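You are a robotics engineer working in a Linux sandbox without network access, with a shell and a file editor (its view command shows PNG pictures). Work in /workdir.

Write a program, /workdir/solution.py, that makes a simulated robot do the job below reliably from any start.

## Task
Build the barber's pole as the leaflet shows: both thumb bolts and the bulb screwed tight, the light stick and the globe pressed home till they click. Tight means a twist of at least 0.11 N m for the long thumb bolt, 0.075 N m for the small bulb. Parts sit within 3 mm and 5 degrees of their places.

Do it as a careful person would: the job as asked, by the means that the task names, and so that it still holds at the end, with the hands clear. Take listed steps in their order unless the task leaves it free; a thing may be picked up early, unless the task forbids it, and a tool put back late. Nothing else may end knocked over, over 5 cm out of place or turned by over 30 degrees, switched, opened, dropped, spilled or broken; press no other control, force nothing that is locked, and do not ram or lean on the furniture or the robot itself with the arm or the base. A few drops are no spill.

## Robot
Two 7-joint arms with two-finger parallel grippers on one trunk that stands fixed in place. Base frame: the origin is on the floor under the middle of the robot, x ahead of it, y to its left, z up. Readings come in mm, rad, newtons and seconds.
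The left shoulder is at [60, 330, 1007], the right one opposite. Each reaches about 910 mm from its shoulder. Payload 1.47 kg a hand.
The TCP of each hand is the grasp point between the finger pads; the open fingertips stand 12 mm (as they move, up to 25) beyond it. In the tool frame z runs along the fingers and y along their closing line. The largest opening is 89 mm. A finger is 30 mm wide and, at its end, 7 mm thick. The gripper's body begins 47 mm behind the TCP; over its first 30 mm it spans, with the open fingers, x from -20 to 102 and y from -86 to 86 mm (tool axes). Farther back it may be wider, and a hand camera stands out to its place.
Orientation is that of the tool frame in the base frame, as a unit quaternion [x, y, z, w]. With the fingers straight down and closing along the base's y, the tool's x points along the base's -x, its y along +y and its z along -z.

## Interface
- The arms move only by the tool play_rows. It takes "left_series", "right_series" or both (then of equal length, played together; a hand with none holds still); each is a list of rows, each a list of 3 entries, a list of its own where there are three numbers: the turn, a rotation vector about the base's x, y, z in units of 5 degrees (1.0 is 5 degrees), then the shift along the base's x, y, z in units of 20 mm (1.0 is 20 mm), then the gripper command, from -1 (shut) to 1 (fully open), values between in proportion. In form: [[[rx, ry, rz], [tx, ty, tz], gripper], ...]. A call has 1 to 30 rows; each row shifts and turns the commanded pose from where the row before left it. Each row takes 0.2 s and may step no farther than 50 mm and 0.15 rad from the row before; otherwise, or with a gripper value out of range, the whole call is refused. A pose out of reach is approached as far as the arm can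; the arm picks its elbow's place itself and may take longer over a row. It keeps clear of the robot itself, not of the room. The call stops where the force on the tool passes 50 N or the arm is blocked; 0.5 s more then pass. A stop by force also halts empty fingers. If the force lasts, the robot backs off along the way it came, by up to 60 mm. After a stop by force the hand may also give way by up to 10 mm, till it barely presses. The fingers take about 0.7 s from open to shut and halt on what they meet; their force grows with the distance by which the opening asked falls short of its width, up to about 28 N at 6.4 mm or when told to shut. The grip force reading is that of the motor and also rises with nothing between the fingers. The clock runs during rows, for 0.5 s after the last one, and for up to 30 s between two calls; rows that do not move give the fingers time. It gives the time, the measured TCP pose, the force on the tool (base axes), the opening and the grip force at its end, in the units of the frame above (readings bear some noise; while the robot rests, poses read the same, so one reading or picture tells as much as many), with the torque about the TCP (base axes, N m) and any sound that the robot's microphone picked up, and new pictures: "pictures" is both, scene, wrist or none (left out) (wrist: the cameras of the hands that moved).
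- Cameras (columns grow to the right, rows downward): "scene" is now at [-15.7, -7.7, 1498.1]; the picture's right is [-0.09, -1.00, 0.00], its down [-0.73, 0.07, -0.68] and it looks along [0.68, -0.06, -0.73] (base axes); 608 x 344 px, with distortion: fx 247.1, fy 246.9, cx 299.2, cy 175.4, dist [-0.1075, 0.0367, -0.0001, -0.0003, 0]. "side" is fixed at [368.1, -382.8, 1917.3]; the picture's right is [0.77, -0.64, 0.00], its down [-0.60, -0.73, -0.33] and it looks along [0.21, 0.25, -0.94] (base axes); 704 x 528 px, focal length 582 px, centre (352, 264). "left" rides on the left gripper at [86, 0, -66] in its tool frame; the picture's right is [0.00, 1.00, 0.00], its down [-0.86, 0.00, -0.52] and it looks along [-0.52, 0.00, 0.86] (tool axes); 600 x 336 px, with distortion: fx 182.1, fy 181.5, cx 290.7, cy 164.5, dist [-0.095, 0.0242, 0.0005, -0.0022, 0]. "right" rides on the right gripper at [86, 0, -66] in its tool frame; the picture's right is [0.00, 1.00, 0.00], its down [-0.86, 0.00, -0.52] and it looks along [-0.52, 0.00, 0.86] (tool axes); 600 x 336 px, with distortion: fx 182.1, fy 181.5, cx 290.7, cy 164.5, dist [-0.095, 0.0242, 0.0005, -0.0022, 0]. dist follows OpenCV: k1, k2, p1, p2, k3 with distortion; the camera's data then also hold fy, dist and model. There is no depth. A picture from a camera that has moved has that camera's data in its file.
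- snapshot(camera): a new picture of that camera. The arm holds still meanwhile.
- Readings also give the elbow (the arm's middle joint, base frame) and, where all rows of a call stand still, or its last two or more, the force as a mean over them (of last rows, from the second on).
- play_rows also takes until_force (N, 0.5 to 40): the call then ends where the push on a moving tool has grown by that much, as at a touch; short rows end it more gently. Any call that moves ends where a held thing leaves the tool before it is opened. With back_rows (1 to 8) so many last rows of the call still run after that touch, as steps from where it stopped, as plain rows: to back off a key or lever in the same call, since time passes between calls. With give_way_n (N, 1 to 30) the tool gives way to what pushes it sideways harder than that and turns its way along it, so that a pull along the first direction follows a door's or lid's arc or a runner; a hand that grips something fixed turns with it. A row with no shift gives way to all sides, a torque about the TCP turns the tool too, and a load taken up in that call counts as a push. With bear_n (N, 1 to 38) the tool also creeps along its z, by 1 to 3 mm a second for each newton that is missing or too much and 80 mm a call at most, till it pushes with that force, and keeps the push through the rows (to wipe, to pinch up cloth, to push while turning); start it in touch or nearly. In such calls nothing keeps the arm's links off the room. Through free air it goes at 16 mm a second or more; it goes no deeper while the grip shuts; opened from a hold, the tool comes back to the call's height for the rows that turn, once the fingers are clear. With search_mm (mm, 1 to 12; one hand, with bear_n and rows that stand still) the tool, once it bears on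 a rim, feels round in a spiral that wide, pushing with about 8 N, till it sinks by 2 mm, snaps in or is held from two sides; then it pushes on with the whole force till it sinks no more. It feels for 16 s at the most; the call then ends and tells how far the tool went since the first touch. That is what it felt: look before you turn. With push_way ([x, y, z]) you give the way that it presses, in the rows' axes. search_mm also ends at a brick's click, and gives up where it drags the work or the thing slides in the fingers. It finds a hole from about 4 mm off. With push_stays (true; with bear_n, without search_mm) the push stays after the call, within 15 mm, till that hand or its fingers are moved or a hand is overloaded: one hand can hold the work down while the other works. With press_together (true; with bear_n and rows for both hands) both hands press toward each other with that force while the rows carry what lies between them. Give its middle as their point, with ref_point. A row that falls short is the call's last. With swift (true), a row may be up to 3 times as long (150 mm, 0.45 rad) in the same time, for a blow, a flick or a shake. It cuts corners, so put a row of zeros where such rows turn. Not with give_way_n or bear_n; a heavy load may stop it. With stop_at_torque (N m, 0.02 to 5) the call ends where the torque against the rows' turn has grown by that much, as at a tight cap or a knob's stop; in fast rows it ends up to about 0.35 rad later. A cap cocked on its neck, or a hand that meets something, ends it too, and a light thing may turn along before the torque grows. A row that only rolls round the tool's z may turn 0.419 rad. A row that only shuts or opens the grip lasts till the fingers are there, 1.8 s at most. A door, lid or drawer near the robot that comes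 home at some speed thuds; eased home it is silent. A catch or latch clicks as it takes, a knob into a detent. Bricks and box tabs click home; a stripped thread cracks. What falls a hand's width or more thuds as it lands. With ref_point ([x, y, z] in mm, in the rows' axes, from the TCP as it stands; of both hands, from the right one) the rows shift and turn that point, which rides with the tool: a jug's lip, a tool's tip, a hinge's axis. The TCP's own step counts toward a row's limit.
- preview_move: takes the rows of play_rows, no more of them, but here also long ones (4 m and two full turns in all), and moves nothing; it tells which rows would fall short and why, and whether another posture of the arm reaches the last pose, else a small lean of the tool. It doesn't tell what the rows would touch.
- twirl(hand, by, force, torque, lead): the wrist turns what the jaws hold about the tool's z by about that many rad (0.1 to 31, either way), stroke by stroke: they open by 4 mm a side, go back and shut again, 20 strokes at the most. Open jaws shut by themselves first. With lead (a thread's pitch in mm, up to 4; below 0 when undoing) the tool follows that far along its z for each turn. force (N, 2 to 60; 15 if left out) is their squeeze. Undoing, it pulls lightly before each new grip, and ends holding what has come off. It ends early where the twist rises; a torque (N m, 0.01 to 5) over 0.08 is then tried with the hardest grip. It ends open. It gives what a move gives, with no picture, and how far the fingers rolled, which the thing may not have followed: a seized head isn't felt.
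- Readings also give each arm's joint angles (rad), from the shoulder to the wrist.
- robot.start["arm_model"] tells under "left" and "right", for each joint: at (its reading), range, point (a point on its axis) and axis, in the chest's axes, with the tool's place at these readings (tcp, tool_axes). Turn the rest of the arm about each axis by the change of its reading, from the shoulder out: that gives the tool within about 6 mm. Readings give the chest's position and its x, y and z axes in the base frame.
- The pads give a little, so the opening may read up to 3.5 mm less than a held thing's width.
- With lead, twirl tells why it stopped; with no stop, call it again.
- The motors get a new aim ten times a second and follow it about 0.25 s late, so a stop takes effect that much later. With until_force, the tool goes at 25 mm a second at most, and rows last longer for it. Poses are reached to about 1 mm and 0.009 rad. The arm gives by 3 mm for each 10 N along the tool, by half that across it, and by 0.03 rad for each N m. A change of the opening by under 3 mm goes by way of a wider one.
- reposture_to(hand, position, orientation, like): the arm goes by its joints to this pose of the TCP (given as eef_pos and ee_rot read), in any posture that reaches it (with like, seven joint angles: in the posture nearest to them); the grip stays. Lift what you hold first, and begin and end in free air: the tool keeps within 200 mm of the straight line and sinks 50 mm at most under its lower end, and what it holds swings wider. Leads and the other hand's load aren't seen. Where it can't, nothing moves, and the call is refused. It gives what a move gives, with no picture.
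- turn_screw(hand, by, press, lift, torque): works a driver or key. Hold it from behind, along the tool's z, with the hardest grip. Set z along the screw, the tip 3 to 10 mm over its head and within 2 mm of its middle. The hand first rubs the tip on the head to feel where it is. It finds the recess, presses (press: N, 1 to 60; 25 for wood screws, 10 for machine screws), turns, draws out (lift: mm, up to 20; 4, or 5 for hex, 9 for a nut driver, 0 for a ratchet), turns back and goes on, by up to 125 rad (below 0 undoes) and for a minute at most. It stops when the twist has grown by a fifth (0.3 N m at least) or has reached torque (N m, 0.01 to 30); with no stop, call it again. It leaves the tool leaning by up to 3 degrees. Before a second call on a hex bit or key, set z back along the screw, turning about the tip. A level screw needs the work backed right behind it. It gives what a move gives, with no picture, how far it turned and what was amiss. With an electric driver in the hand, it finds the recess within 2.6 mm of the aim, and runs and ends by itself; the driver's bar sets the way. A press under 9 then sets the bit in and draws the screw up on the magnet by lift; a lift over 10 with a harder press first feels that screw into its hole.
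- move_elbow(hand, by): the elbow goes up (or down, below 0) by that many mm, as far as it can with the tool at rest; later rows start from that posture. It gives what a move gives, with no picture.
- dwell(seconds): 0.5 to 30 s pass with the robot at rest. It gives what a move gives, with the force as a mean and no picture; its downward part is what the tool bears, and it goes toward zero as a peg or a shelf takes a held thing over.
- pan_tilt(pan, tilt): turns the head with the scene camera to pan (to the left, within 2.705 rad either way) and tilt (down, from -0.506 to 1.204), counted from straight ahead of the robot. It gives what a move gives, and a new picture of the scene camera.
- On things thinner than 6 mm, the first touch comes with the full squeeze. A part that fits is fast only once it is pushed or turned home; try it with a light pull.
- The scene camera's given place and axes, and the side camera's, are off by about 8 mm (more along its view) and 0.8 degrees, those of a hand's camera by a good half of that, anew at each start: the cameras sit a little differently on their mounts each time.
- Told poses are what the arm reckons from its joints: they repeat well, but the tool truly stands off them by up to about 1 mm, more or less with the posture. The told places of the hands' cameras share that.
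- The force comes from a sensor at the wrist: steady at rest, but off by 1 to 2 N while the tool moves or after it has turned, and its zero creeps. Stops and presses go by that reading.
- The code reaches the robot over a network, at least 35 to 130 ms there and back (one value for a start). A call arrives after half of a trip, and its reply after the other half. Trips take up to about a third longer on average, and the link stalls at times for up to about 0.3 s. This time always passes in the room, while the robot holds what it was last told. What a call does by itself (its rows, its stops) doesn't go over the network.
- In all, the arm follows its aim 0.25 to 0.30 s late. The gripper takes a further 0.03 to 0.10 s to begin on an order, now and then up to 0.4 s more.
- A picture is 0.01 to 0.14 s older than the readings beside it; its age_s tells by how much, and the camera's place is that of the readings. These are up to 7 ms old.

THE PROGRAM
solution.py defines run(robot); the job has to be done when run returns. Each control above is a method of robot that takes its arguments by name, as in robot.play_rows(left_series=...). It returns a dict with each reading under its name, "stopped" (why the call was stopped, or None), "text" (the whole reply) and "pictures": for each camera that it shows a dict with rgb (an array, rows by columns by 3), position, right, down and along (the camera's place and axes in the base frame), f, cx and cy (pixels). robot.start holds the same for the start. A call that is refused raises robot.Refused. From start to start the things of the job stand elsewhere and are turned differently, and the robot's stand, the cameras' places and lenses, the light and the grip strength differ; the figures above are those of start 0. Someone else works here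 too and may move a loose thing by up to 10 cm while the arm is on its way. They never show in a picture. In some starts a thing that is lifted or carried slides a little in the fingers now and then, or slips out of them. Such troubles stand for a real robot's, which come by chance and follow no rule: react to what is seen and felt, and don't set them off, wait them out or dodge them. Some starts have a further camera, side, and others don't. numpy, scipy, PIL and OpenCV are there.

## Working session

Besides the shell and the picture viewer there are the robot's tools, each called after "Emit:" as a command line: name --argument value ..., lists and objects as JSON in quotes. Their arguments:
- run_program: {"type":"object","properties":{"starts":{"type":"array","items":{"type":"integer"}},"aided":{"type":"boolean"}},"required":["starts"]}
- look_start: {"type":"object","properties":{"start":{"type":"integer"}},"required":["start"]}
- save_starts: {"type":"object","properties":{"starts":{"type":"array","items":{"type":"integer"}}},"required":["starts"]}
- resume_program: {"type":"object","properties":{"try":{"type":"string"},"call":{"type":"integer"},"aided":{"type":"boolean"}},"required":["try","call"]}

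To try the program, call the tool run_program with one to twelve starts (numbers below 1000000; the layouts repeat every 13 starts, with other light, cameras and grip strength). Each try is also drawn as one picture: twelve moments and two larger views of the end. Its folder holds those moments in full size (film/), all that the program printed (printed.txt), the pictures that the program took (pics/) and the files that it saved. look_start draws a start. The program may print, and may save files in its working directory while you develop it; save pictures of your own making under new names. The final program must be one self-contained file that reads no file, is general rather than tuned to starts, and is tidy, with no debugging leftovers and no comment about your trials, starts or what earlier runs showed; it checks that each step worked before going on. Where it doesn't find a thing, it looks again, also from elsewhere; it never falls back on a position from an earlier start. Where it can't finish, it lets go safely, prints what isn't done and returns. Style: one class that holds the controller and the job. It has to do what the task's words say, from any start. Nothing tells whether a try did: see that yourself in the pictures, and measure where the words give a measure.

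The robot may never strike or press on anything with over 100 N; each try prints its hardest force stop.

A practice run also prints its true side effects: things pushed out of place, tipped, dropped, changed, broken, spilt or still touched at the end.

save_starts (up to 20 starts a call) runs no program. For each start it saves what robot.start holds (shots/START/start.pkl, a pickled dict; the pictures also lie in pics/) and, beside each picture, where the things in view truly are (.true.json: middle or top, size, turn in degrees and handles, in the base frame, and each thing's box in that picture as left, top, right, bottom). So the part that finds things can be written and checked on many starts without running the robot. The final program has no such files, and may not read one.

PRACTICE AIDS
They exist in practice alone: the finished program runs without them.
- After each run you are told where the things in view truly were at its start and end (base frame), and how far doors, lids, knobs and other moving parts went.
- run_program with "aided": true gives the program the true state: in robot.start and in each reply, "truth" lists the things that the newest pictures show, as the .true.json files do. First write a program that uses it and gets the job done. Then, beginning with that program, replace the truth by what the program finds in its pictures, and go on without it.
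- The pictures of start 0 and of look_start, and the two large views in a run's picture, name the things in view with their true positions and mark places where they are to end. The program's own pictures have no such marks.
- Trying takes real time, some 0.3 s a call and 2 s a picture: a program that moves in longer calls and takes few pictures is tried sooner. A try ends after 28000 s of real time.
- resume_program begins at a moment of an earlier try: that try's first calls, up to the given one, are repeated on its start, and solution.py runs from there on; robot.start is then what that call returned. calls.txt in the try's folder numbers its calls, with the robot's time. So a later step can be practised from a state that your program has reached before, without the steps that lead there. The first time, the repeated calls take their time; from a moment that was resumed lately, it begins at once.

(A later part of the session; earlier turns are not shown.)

View /workdir/v/a.png

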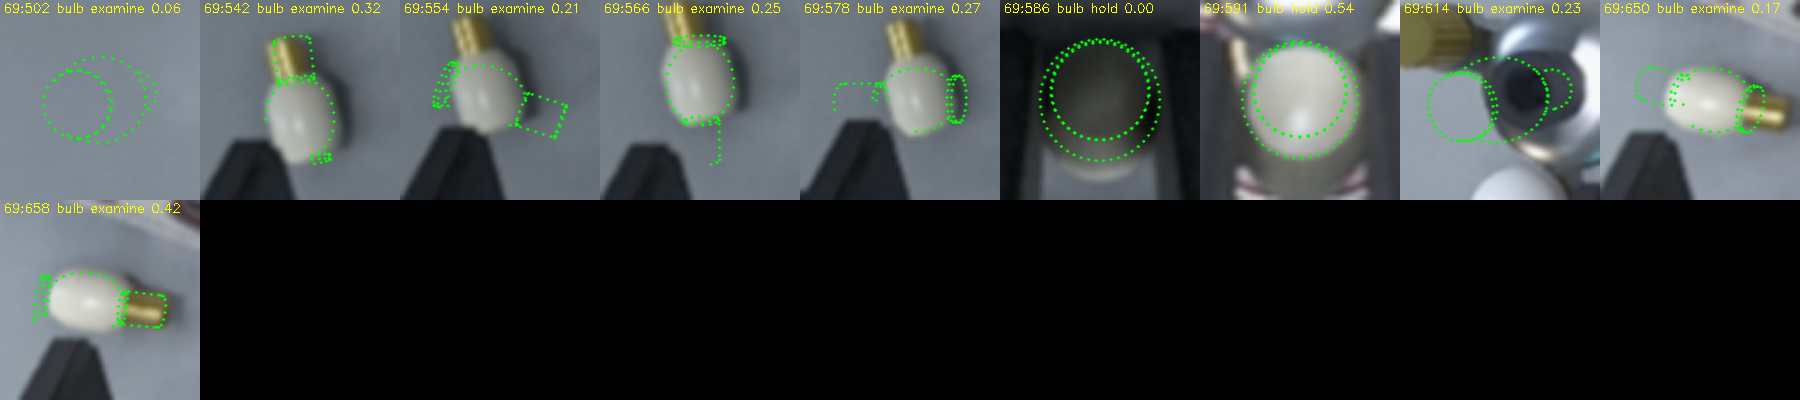

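```bash
cd /workdir && wc -l m/*.py dev.py && cat m/00_head.py m/01_shapes.py m/02_util.py
```

```text
   25 m/00_head.py
   69 m/01_shapes.py
  197 m/02_util.py
  233 m/10_motion.py
  133 m/30_edges.py
  196 m/40_survey.py
  499 m/50_job.py
   71 dev.py
 1423 total
"""Build the barber's pole: find the parts with the hand cameras, then fit them by sight and feel.

Lengths are in mm and angles in degrees, but for joint angles. A pose is a pair (place, axes).
"""
from collections import namedtuple
from contextlib import suppress
from functools import cache
from itertools import product
from types import SimpleNamespace

import cv2
import numpy as np
from scipy.optimize import least_squares
from scipy.spatial.transform import Rotation

HANDS = ('left', 'right')
X, Y, UP = np.eye(3)
ROUGH_TABLE_HEIGHT = 740.0
TABLE_BEFORE_BASE = 195.0
CAMERA_IN_TOOL = np.array([86.0, 0.0, -66.0])
FULLY_OPEN = 89.0
CELL = 2.0

# Least and greatest joint angles: the elbow stays up, clear of the furniture, and the wrist doesn't flip.
SAFE_JOINTS = (-3, -1, -0.3, 0.72, -2.2, -3, -3), (3, 3, 0.3, 3.2, 2.2, 3, 3)

# Shapes are lists of solids (kind, x, y, bottom, top, a, b), in mm from the middle of a thing's foot,
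# with x toward its back. A rod, glass or ball has radius a and bore b; a box has half sides a and b.
SHAPES = {
    'base': [('rod', 0, 0, 10, 36, 62, 0), ('rod', 0, 0, 37, 39.5, 22.4, 0), ('rod', 0, 0, 43, 58, 10.9, 8),
             ('rod', 0, 45, 36, 58, 10.9, 8), ('rod', 0, -45, 36, 58, 10.9, 8),
             ('box', -45, 0, 36, 44, 6, 29.2), ('box', -45, 0, 36, 44, 2.8, 25.8)],
    'rack': [('box', 0, 0, 0, 9, 52, 97.5), ('rod', 33, 78, 9, 69, 6.5, 0), ('rod', 33, 26, 9, 69, 6.5, 0),
             ('rod', 33, -26, 9, 40, 11, 0), ('rod', 33, -78, 9, 40, 11, 0), ('rod', -31, -78, 9, 39, 11, 0),
             ('rod', -31, -18, 9, 21, 10.3, 6.6), ('box', -33, 58, 9, 19, 4.5, 28.8)],
    'ring': [('rod', 0, 0, 0, 5, 19.4, 11.2), ('rod', 0, 0, 5, 20, 15.7, 10.9)],
    'stick': [('rod', 0, 0, 0, 124, 6.9, 0), ('rod', 0, 0, 127.8, 128, 5.55, 0)],
    'drum': [('rod', 0, 0, 0, 118, 18.8, 16.5)],
    'bush': [('rod', 0, 0, 0, 6, 16.4, 7.5), ('rod', 0, 0, 6, 16, 18.7, 7.4)],
    'tube': [('glass', 0, 0, 0, 150, 24.6, 0)],
    'collar': [('rod', 0, 0, 0, 18, 28.8, 26.3)],
    'pillar': [('rod', 0, 0, 0, 142, 6.6, 4.2)],
    'crown': [('rod', 0, 0, 0, 14, 28.8, 0), ('rod', 0, 0, 24, 38, 11.5, 7.1),
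              ('rod', 0, 45, 0, 14.5, 11.6, 4.2), ('rod', 0, -45, 0, 14.5, 11.6, 4.2)],
    'bolt': [('rod', 0, 0, 0, 155, 3, 0), ('rod', 0, 0, 155, 173, 9.3, 0)],
    'bulb': [('rod', 0, 0, 0, 14, 6, 0), ('ball', 0, 0, 13.5, 41, 11, 0), ('rod', 0, 0, 41, 42.5, 8.1, 0)],
    'globe': [('rod', 0, 0, 0, 12, 15.8, 0), ('ball', 0, 0, 9, 65, 28.1, 0)],
    'plate': [('box', 0, 0, 0, 34, 1.7, 25)],
}

# Where the rack keeps its parts.
RACKED = {'stick': (-31, -78, 9), 'pillar 1': (33, -78, 9), 'pillar 2': (33, -26, 9),
          'bolt 1': (33, 26, 9), 'bolt 2': (33, 78, 9), 'plate': (-33, 58, 9)}

# How a fallen part lies: the tilt of its axis, and the height of the middle of its foot.
FALLEN = {'ring': (104, 20), 'stick': (90, 7), 'drum': (90, 19), 'bush': (90, 19), 'tube': (90, 25), 'collar': (90, 29),
          'pillar': (90, 7), 'bolt': (87.7, 3), 'bulb': (90, 11), 'globe': (69, 15), 'plate': (90, 1.5)}
REVERSIBLE = ('drum', 'tube', 'collar', 'pillar')

# A circle (radius, height) on each loose thing, and its colour against the table: log red, blue and brightness.
TINTS = {'base': (33, 36, 0.62, 0, -0.6), 'rack': (12, 9, 0.11, -0.23, 0.1), 'collar': (27.7, 14, 0.12, -0.38, -0.1),
         'drum': (17.7, 118, 0.03, 0, 0.2), 'ring': (13.5, 18, 0.15, -0.68, 0.2), 'bush': (13, 16, -0.3, 0.45, -0.3),
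         'crown': (19, 22, 0, 0.02, -0.15), 'globe': (12, 40, 0.02, 0, 0.5), 'tube': (8, 75, -0.05, 0, -0.15),
         'bulb': (4, 32, 0.06, -0.13, 0.5)}

# The leaflet's steps in their order.
# width, opening: of the fingers on the part and around it; hold: where they take it, above its foot;
# low: the lowest that they may come on it; lean: of the tool, if there is a choice;
# seat: where the part's foot comes to rest, in the base's axes; mouth: the height at which it first meets the pole;
# slack: within this of its seat nothing can catch it; fall: how far it slides by itself, where fingers can't follow.
Step = namedtuple('Step', 'width opening hold low lean seat mouth slack fall', defaults=[0])
STEPS = {
    'ring': Step(33, 52, 13, 5, 30, (0, 0, 43), 58, 7),
    'stick': Step(14, 30, 117, 0, 30, (0, 0, 43), 63, 9),
    'drum': Step(38, 52, 104, 0, 30, (0, 0, 48), 171, 7),
    'bush': Step(38, 52, 11, 6, 30, (0, 0, 160), 171, 3),
    'tube': Step(50, 66, 135, 0, 30, (0, 0, 36), 176, 1.5),
    'collar': Step(59, 75, 9, 3, 65, (0, 0, 36), 186, 8, 31),
    'pillar 1': Step(14, 28, 134, 0, 30, (0, 45, 44), 58, 7),
    'pillar 2': Step(14, 28, 134, 0, 30, (0, -45, 44), 58, 7),
    'crown': Step(23, 62, 31, 25, 30, (0, 0, 180), 186, 2.5),
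    'bolt 1': Step(20, 34, 160, 0, 30, (0, 45, 43), 195, 8, 17),
    'bolt 2': Step(20, 34, 160, 0, 30, (0, -45, 43), 195, 8, 17),
    'bulb': Step(22, 40, 30, 19, 30, (0, 0, 210), 218, 4),
    'globe': Step(56, 74, 37, 0, 30, (0, 0, 204), 248, 8),
    'plate': Step(50, 66, 26, 11, 60, (-45, 0, 36), 44, 4),
}
FROM_THE_SIDE = ('collar', 'plate')
TURNED = ('crown', 'plate')
CLICKING = ('stick', 'globe')

# turns, sink: from resting to tight; tips: the fingertips' height on the part; tight: N m.
Thread = namedtuple('Thread', 'turns sink tips tight')
THREADS = {'bolt 1': Thread(4, 4, 161, 0.11), 'bolt 2': Thread(4, 4, 161, 0.11), 'bulb': Thread(2, 5, 19, 0.075)}


def turn(axis, degrees):
    return Rotation.from_rotvec(np.radians(degrees) * np.asarray(axis, float)).as_matrix()


def tool_axes(yaw, lean):
    """Fingers down and leaning toward the heading yaw, with the camera on that side."""
    return turn(UP, yaw) @ turn(Y, -lean) @ np.diag([1.0, -1.0, -1.0])


def heading(way):
    return float(np.degrees(np.arctan2(way[1], way[0])))


def wrap(degrees, period=360):
    return (degrees + period / 2) % period - period / 2


def norm(vectors):
    return np.linalg.norm(vectors, axis=-1)


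def fingertip(gap):
    """How far the fingertips stand beyond the TCP at this opening."""
    return np.sqrt(55 ** 2 - (gap / 2 - 9) ** 2) - 30


def shifted(pose, step):
    """A pose (place, axes) after a shift in mm and a turn in degrees, both in its own axes."""
    place, axes = pose
    return place + axes @ step[:3], axes @ turn(step[3:], 1)


def moved(pose, way):
    return pose[0] + way, pose[1]


def raised(pose, z):
    return moved(pose, max(0.0, z - pose[0][2]) * UP)


def chain(frame, pose):
    """A pose given in a frame, as a pose in the room."""
    return frame[0] + frame[1] @ pose[0], frame[1] @ pose[1]


def relative(frame, pose):
    """A pose in the room, as seen from a frame."""
    return (pose[0] - frame[0]) @ frame[1], frame[1].T @ pose[1]


def grid(**spans):
    """All steps within the given (reach, pitch) along x, y, z and about them (a, b, c)."""
    values = [np.arange(-spans[k][0], spans[k][0] + 1e-6, spans[k][1]) if k in spans else [0.0] for k in 'xyzabc']
    return np.array(list(product(*values)))


def flat_steps(axes, steps):
    """Steps given in the room's axes, as steps in these axes."""
    return np.hstack([steps[:, :3] @ axes, steps[:, 3:] @ axes])


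def displaced(shape, x, y, z):
    return [(kind, u + x, v + y, bottom + z, top + z, a, b) for kind, u, v, bottom, top, a, b in shape]


def upright(pose):
    return pose[1][2, 2] > 0.99


def kind_of(name):
    return name.split()[0]


def shape_of(name, x=0, y=0, z=0):
    return displaced(SHAPES[kind_of(name)], x, y, z)


def height_of(name):
    return max(solid[4] for solid in shape_of(name))


def radius_of(name):
    return max(norm((x, y)) + max(a, b) for _, x, y, _, _, a, b in shape_of(name))


def posts(shape, pose):
    """Upright cylinders (x, y, top, radius) that cover a shape."""
    place, axes = pose
    tipped = norm(axes[:2, 2])
    rows = []
    for kind, x, y, bottom, top, a, b in shape:
        if kind == 'box':
            line = np.linspace((x, y + a - b, top), (x, y - a + b, top), 7)
        else:
            line = np.linspace((x, y, top), (x, y, bottom), 1 + round(tipped * (top - bottom) / 8))
        rows += [(*(place + axes @ point + a * tipped * UP), a) for point in line]
    return rows


@cache
def gripper_balls(gap):
    """Balls (x, y, z, radius) in the tool's axes that cover the fingers, their links, the body and the camera."""
    y, tip = gap / 2, fingertip(gap)
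    bars = [((x, y + 3.5, tip - 3.5, 3.5), (x, y + 5.5, tip - 36, 5.5)) for x in (-11, 0, 11)]
    for x in (-8, 8):
        knuckle = (x, y + 28, tip - 63, 12)
        bars += [((x, y + 11, tip - 46, 10), knuckle), (knuckle, (x, 40, -95, 13))]
    bars += [((0, 15, -67, 20), (0, 25, -90, 22)), ((0, 15, -115, 38), (0, 0, -150, 42)),
             ((0, 0, -150, 44), (0, 0, -270, 48)), ((86, 0, -74, 17), (86, 25, -74, 17)),
             ((86, 10, -80, 20), (35, 10, -140, 22)), ((21, 0, -53, 7.5), (21, 25, -53, 7.5)),
             ((-42, 0, -94, 15), (-42, 30, -94, 15)), ((-33, 15, -105, 22), (-33, 15, -150, 22))]
    balls = np.vstack([np.linspace(*bar, 6) for bar in bars])
    return np.vstack([balls, balls * (1, -1, 1, 1)])


def solid_edges(solid, eye, pitch):
    """Points and directions along the rims and flanks of one solid, pitch rad apart as seen from eye."""
    kind, x, y, bottom, top, a, b = solid
    middle = np.array([x, y, 0.0])

    def line(start, end, least=1):
        near, far = norm(start - eye), norm(end - eye)
        count = int(np.clip(norm((start - eye) / near - (end - eye) / far) / pitch, least, 24))
        share = (np.arange(count)[:, None] + 0.5) / count
        share = share * near / (share * near + (1 - share) * far)
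        return start + share * (end - start), np.tile((end - start) / norm(end - start), (count, 1))

    def loop(centre, u, v):
        count = int(np.clip(2 * np.pi * norm(u) / norm(centre - eye) / pitch, 10, 60))
        angle = np.linspace(0, 2 * np.pi, count, endpoint=False)[:, None]
        return centre + np.cos(angle) * u + np.sin(angle) * v, (np.cos(angle) * v - np.sin(angle) * u) / norm(u)

    if kind == 'box':
        corners = middle + np.array([(a, b, top), (-a, b, top), (-a, -b, top), (a, -b, top)])
        tall = top - bottom > 20
        edges = [line(corners[k - 1], corners[k], 1 if tall else 10) for k in range(4)]
        face = corners[(corners[:, 0] > x) == (eye[0] > x)]
        feet = face - (top - bottom) * UP
        return edges + [line(*feet), *map(line, face, feet)] if tall else edges
    if kind == 'ball':
        centre, size = middle + UP * (bottom + top) / 2, np.array([a, a, (top - bottom) / 2])
        sight = (eye - centre) / size
        u, v = np.linalg.svd(sight[None])[2][1:] * np.sqrt(max(1 - 1 / (sight @ sight), 0.01))
        return [loop(centre + size * sight / (sight @ sight), size * u, size * v)]
    edges = [loop(middle + z * UP, r * X, r * Y) for z, r in ((top, a), (top, b), (bottom, a)) if r]
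    away = norm((eye - middle)[:2])
    if away > 1.2 * a and top - bottom > 8:
        for side in (-1, 1):
            flank = middle + a * turn(UP, heading(eye - middle) + side * np.degrees(np.arccos(a / away))) @ X
            edges.append(line(flank + bottom * UP, flank + top * UP))
    return edges


def outline(shape, eye, behind=(), pitch=0.01):
    """The edges of a shape that eye can see, all in the shape's axes. The solids in behind only hide edges."""
    points, ways = map(np.vstack, zip(*(edge for solid in shape for edge in solid_edges(solid, eye, pitch))))
    sight = eye - points
    sight[np.abs(sight) < 1e-3] = 1e-3
    seen = np.ones(len(points), bool)
    for kind, x, y, bottom, top, a, b in [*shape, *behind]:
        if kind == 'box':
            corners = np.array([[(x - a, y - b, bottom)], [(x + a, y + b, top)]]) + [[[0.3]], [[-0.3]]]
            enters, leaves = np.sort((corners - points) / sight, axis=0).clip(0, 1)
            seen &= enters.max(1) >= leaves.min(1)
        if kind in ('glass', 'box'):
            continue
        inset = (0.3 * (top - bottom), 0.1 * a) if kind == 'ball' else (0.5, 0.3)
        span = np.sort((np.array([[bottom + inset[0]], [top - inset[0]]]) - points[:, 2]) / sight[:, 2], axis=0)
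        span = span.clip(0, 1)
        flat = points[:, :2] - (x, y)
        nearest = np.clip(-(flat * sight[:, :2]).sum(1) / (norm(sight[:, :2]) ** 2 + 1e-9), *span)
        off_axis = norm(flat + np.array([nearest, *span])[..., None] * sight[:, :2])
        seen &= (span[1] <= span[0]) | (off_axis[0] > a - inset[1]) | (off_axis.max(0) < b)
    return points[seen], ways[seen]


def grain(image, sharpen=1):
    """The edges of an image as vectors of the doubled angle, 1 long at most."""
    du, dv = (cv2.Scharr(image, -1, *way, scale=1 / 32) for way in ((1, 0), (0, 1)))
    uu, vv, uv = (np.einsum('ijk,ijk->ij', *pair) for pair in ((du, du), (dv, dv), (du, dv)))
    power = np.sqrt((uu + vv) * cv2.dilate(uu + vv, np.ones((sharpen, sharpen))))
    return np.dstack([uu - vv, 2 * uv]) / (power + 0.02 ** 2)[..., None]


def doubled(normals):
    u, v = normals[..., 0], normals[..., 1]
    return np.stack([u * u - v * v, 2 * u * v], -1)


def sample(image, pixels, mode=cv2.INTER_LINEAR):
    """The image at a table of pixels; zero outside it."""
    return cv2.remap(image, pixels.astype(np.float32), None, mode)


class PoleBuilder:
```

```bash
cd /workdir && cat m/10_motion.py
```

```text
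    """The controller and the job.

    LookupError means that a thing is not where it was thought to be, and the step begins anew.
    RuntimeError means that the job can't go on.
    """

    def __init__(self, robot):
        self.robot = robot
        self.now = robot.start
        self.arms = {hand: self.read_arm(hand) for hand in HANDS}
        self.mount = {hand: np.zeros(6) for hand in HANDS}
        self.jaws = {hand: FULLY_OPEN for hand in HANDS}
        self.hand = HANDS[0]
        self.table = ROUGH_TABLE_HEIGHT
        self.things = {}
        self.clutter = []
        self.first_chart = None
        self.fitted = {}
        self.tightened = []
        self.held = None
        self.sounds = ''

    # ---------------------------------------------------------------- reach and room

    def read_arm(self, hand):
        model = {key: np.array(value, float) for key, value in self.now['arm_model'][hand].items()}
        chest = np.array(self.now['chest position']), np.array(self.now['chest axes']).T
        points = chest[0] + model['point'] @ chest[1].T
        low, high = (model['range'] + (0.03, -0.03)).T.clip(*SAFE_JOINTS)
        return SimpleNamespace(at=model['at'], points=points, axes=model['axis'] @ chest[1].T, shoulder=points[0],
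                               low=low, high=high, tool=self.tool(hand))

    def kinematics(self, hand, joints):
        """The tool's pose at these joint angles, and a point on each joint's axis with that axis."""
        arm = self.arms[hand]
        frame, lines = (np.zeros(3), np.eye(3)), []
        turns = Rotation.from_rotvec(arm.axes * (joints - arm.at)[:, None]).as_matrix()
        for point, axis, swing in zip(arm.points, arm.axes, turns):
            lines.append(chain(frame, (point, axis)))
            frame = chain(frame, (point - swing @ point, swing))
        return chain(frame, arm.tool), np.array(lines)

    def posture(self, hand, pose, bend=0.6):
        """Joint angles that reach this pose, or None; with the wrist bent to the side of bend if it can be."""
        joints = self.solve(hand, pose, bend)
        return self.solve(hand, pose, -bend) if joints is None else joints

    def solve(self, hand, pose, bend):
        """Work toward a pose from a posture with the elbow up and the wrist bent by this much."""
        arm = self.arms[hand]
        bearing, roll = arm.axes[0][2] * np.radians([self.bearing(hand, pose[0]), self.wrist_roll(hand, pose)])
        joints = np.array([bearing, 0.2, 0, 1.8, 0, bend, -roll])
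        for _ in range(40):
            joints = joints.clip(arm.low, arm.high)
            (place, axes), lines = self.kinematics(hand, joints)
            miss = np.r_[(pose[0] - place) / 300, Rotation.from_matrix(pose[1] @ axes.T).as_rotvec()]
            if norm(miss) < 0.002:
                return joints
            effect = np.hstack([np.cross(lines[:, 1], place - lines[:, 0]) / 300, lines[:, 1]]).T
            ease = np.array([1, 1, 0.005, 1, 1, 1, 1])
            for _ in range(2):
                step = ease * (effect.T @ np.linalg.solve(effect * ease @ effect.T + 1e-5 * np.eye(6), miss))
                ease = ease * ((joints + step).clip(arm.low, arm.high) != joints)
            joints = joints + step * min(1, 0.3 / (np.abs(step).max() + 1e-9))
        return None

    def reaches(self, hand, *poses):
        return all(self.posture(hand, pose) is not None for pose in poses)

    def aloft(self, pose, z):
        """A pose raised to height z, and leaned outward as far as it takes to be reached there."""
        place, axes = raised(pose, z)
        hinge = turn(UP, self.bearing(self.hand, place)) @ Y
        poses = [(place, turn(hinge, -lean) @ axes) for lean in range(0, 90, 10)]
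        return next((pose for pose in poses if self.reaches(self.hand, pose)), poses[0])

    def bearing(self, hand, place):
        return heading(place - self.arms[hand].shoulder)

    def distance(self, hand, place):
        return norm((place - self.arms[hand].shoulder)[:2])

    def wrist_roll(self, hand, pose):
        """How far the tool is turned from having its camera on the side away from the shoulder."""
        return wrap(heading(pose[1][:, 1]) + 90 - self.bearing(hand, pose[0]))

    def wrist_room(self, hand, pose):
        """How far the wrist is from over the shoulder; the less, the more the elbow sticks out behind."""
        return self.distance(hand, pose[0] - 270 * pose[1][:, 2])

    def nearest_hand(self, place):
        return min(HANDS, key=lambda hand: self.distance(hand, place))

    def pole(self):
        """The shape of the pole as far as it is built."""
        return SHAPES['base'] + [solid for name, seat in self.fitted.items() for solid in shape_of(name, *seat)]

    def obstacles(self, but=None):
        rows = [row for name, pose in self.things.items() if name != but
                for row in posts(self.pole() if name == 'base' else shape_of(name), pose)]
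        return np.array(rows + self.clutter).reshape(-1, 4)

    def clearance(self, pose, gap, obstacles):
        """The least distance from the gripper to the obstacles; below 0 also where it would touch the table."""
        balls = gripper_balls(gap)
        centres = pose[0] + balls[:, :3] @ pose[1].T
        if (centres[:, 2] - balls[:, 3]).min() < self.table + 1:
            return -1.0
        aside = norm(centres[:, None, :2] - obstacles[:, :2]) - obstacles[:, 3]
        above = centres[:, 2:] - obstacles[:, 2]
        apart = np.where((aside > 0) & (above > 0), np.hypot(aside, above), np.maximum(aside, above))
        return (apart - balls[:, 3:]).min()

    def floor(self, pose, balls, obstacles, margin=18):
        """The least height of the TCP at which these balls, in the tool's axes, pass over everything."""
        centres = balls[:, :3] @ pose[1].T
        aside = norm((pose[0] + centres)[:, None, :2] - obstacles[:, :2]) - obstacles[:, 3] - balls[:, 3:]
        tops = np.where(aside < margin, obstacles[:, 2], self.table).max(1)
        return (tops + margin + balls[:, 3] - centres[:, 2]).max()

    def headroom(self, start, end):
        """The top of the highest thing along the way."""
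        obstacles = self.obstacles()
        aside = norm(np.linspace(start, end, 20)[:, None, :2] - obstacles[:, :2]).min(0) - obstacles[:, 3]
        return obstacles[aside < 130, 2].max(initial=self.table)

    def cruise_height(self):
        return self.obstacles()[:, 2].max(initial=self.table + 180) + 80

    # ---------------------------------------------------------------- moving

    def call(self, control, **arguments):
        self.now = getattr(self.robot, control)(**arguments)
        self.sounds += str(self.now.get('heard') or '')
        if self.held and self.gap() < STEPS[self.held.name].width - 8:
            name, self.things[self.held.name] = self.held.name, self.held.stand
            self.held = None
            raise LookupError(f'the {name} slipped from the fingers')

    def tool(self, hand=None):
        hand = hand or self.hand
        return np.array(self.now[f'{hand}_eef_pos']), Rotation.from_quat(self.now[f'{hand}_ee_rot']).as_matrix()

    def load(self):
        """The pose of the held part."""
        return chain(self.tool(), self.held.pose)

    def gap(self):
        return self.now[f'{self.hand}_finger_gap']

    def row(self, way=(0, 0, 0), swing=(0, 0, 0)):
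        return [[float(a) / 5 for a in swing], [float(a) / 20 for a in way], 2 * self.jaws[self.hand] / FULLY_OPEN - 1]

    def play(self, rows, **options):
        """Play rows with the working hand. Tells whether they ran to their end."""
        self.call('play_rows', **{f'{self.hand}_series': rows}, **options)
        return not self.now['stopped']

    def shift(self, way, swing=(0, 0, 0), pace=30, **options):
        count = int(np.clip(np.ceil(max(norm(way) / pace, norm(swing) / 7)), 1, 30))
        return self.play([self.row(np.divide(way, count), np.divide(swing, count))] * count, **options)

    def move(self, pose, **options):
        place, axes = self.tool()
        return self.shift(pose[0] - place, Rotation.from_matrix(pose[1] @ axes.T).as_rotvec(degrees=True), **options)

    def approach(self, pose):
        """Come to a pose among the things, ready to stop at a touch."""
        if not self.move(pose, until_force=10) or norm(self.tool()[0] - pose[0]) > 10:
            self.shift(20 * UP)
            raise LookupError('the way is not free')

    def rise(self, z, **options):
        if z > self.tool()[0][2] + 3:
            self.move(raised(self.tool(), z), **options)

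    def grip(self, gap):
        gap = float(min(gap, FULLY_OPEN))
        if gap != self.jaws[self.hand]:
            self.jaws[self.hand] = gap
            self.play([self.row()])

    def swing_to(self, pose, bend=0.6):
        """Go through free air by the joints, which also brings the elbow back up; else by rows that turn alike."""
        joints = self.posture(self.hand, pose, bend)
        if joints is not None:
            try:
                return self.call('reposture_to', hand=self.hand, position=pose[0].tolist(), like=joints.tolist(),
                                 orientation=Rotation.from_matrix(pose[1]).as_quat().tolist())
            except self.robot.Refused:
                start = np.r_[self.tool()[0], self.now[f'{self.hand}_joint angles']]
                for stage in np.linspace(start, np.r_[pose[0], joints], 4)[1:-1]:
                    self.move((stage[:3], self.kinematics(self.hand, stage[3:])[0][1]), pace=40)
        self.move(pose, pace=40)

    def hover(self, pose, z):
        """Come to height z over a pose, with the wrist bent as that pose needs it."""
        below = self.solve(self.hand, pose, -0.6)
        bent_back = below is not None and below[5] < 0 and abs(below[4]) < 1.3
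        self.swing_to(self.aloft(pose, z), -0.6 if bent_back else 0.6)

    def park(self):
        self.rise(self.cruise_height())
        self.swing_to((self.arms[self.hand].shoulder + (450, 0, 80), tool_axes(0, 25)))

    def travel(self, hand, pose):
        """Bring an empty hand over a pose, above all things; the other hand makes room."""
        if hand != self.hand:
            self.park()
            self.hand = hand
        self.rise(self.cruise_height())
        self.hover(pose, self.cruise_height())

    def look(self):
        picture = self.robot.snapshot(camera=self.hand)['pictures'][self.hand]
        return self.prepare(self.hand, picture, self.tool(), self.gap())

    def look_from(self, eye, hand=None, yaw=0, roll=0, lean=None):
        """A list of the view down from this place; empty where the camera can't safely get there."""
        hand = hand or self.nearest_hand(eye)
        lean = min(lean or np.clip((self.distance(hand, eye) - 150) / 13, 12, 36), (self.distance(hand, eye) - 320) / 2.8)
        axes = tool_axes(self.bearing(hand, eye) + yaw, lean)
        pose = eye - axes @ CAMERA_IN_TOOL, axes @ turn(UP, roll)
        high = raised(pose, self.cruise_height())
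        low = pose[0][2] < high[0][2]
        if (lean < 5 or not self.reaches(hand, pose, high)
                or (low and self.clearance(pose, FULLY_OPEN, self.obstacles()) < 15)):
            return []
        self.travel(hand, pose)
        self.grip(FULLY_OPEN)
        if low:
            self.move(pose)
        return [self.look()]
```

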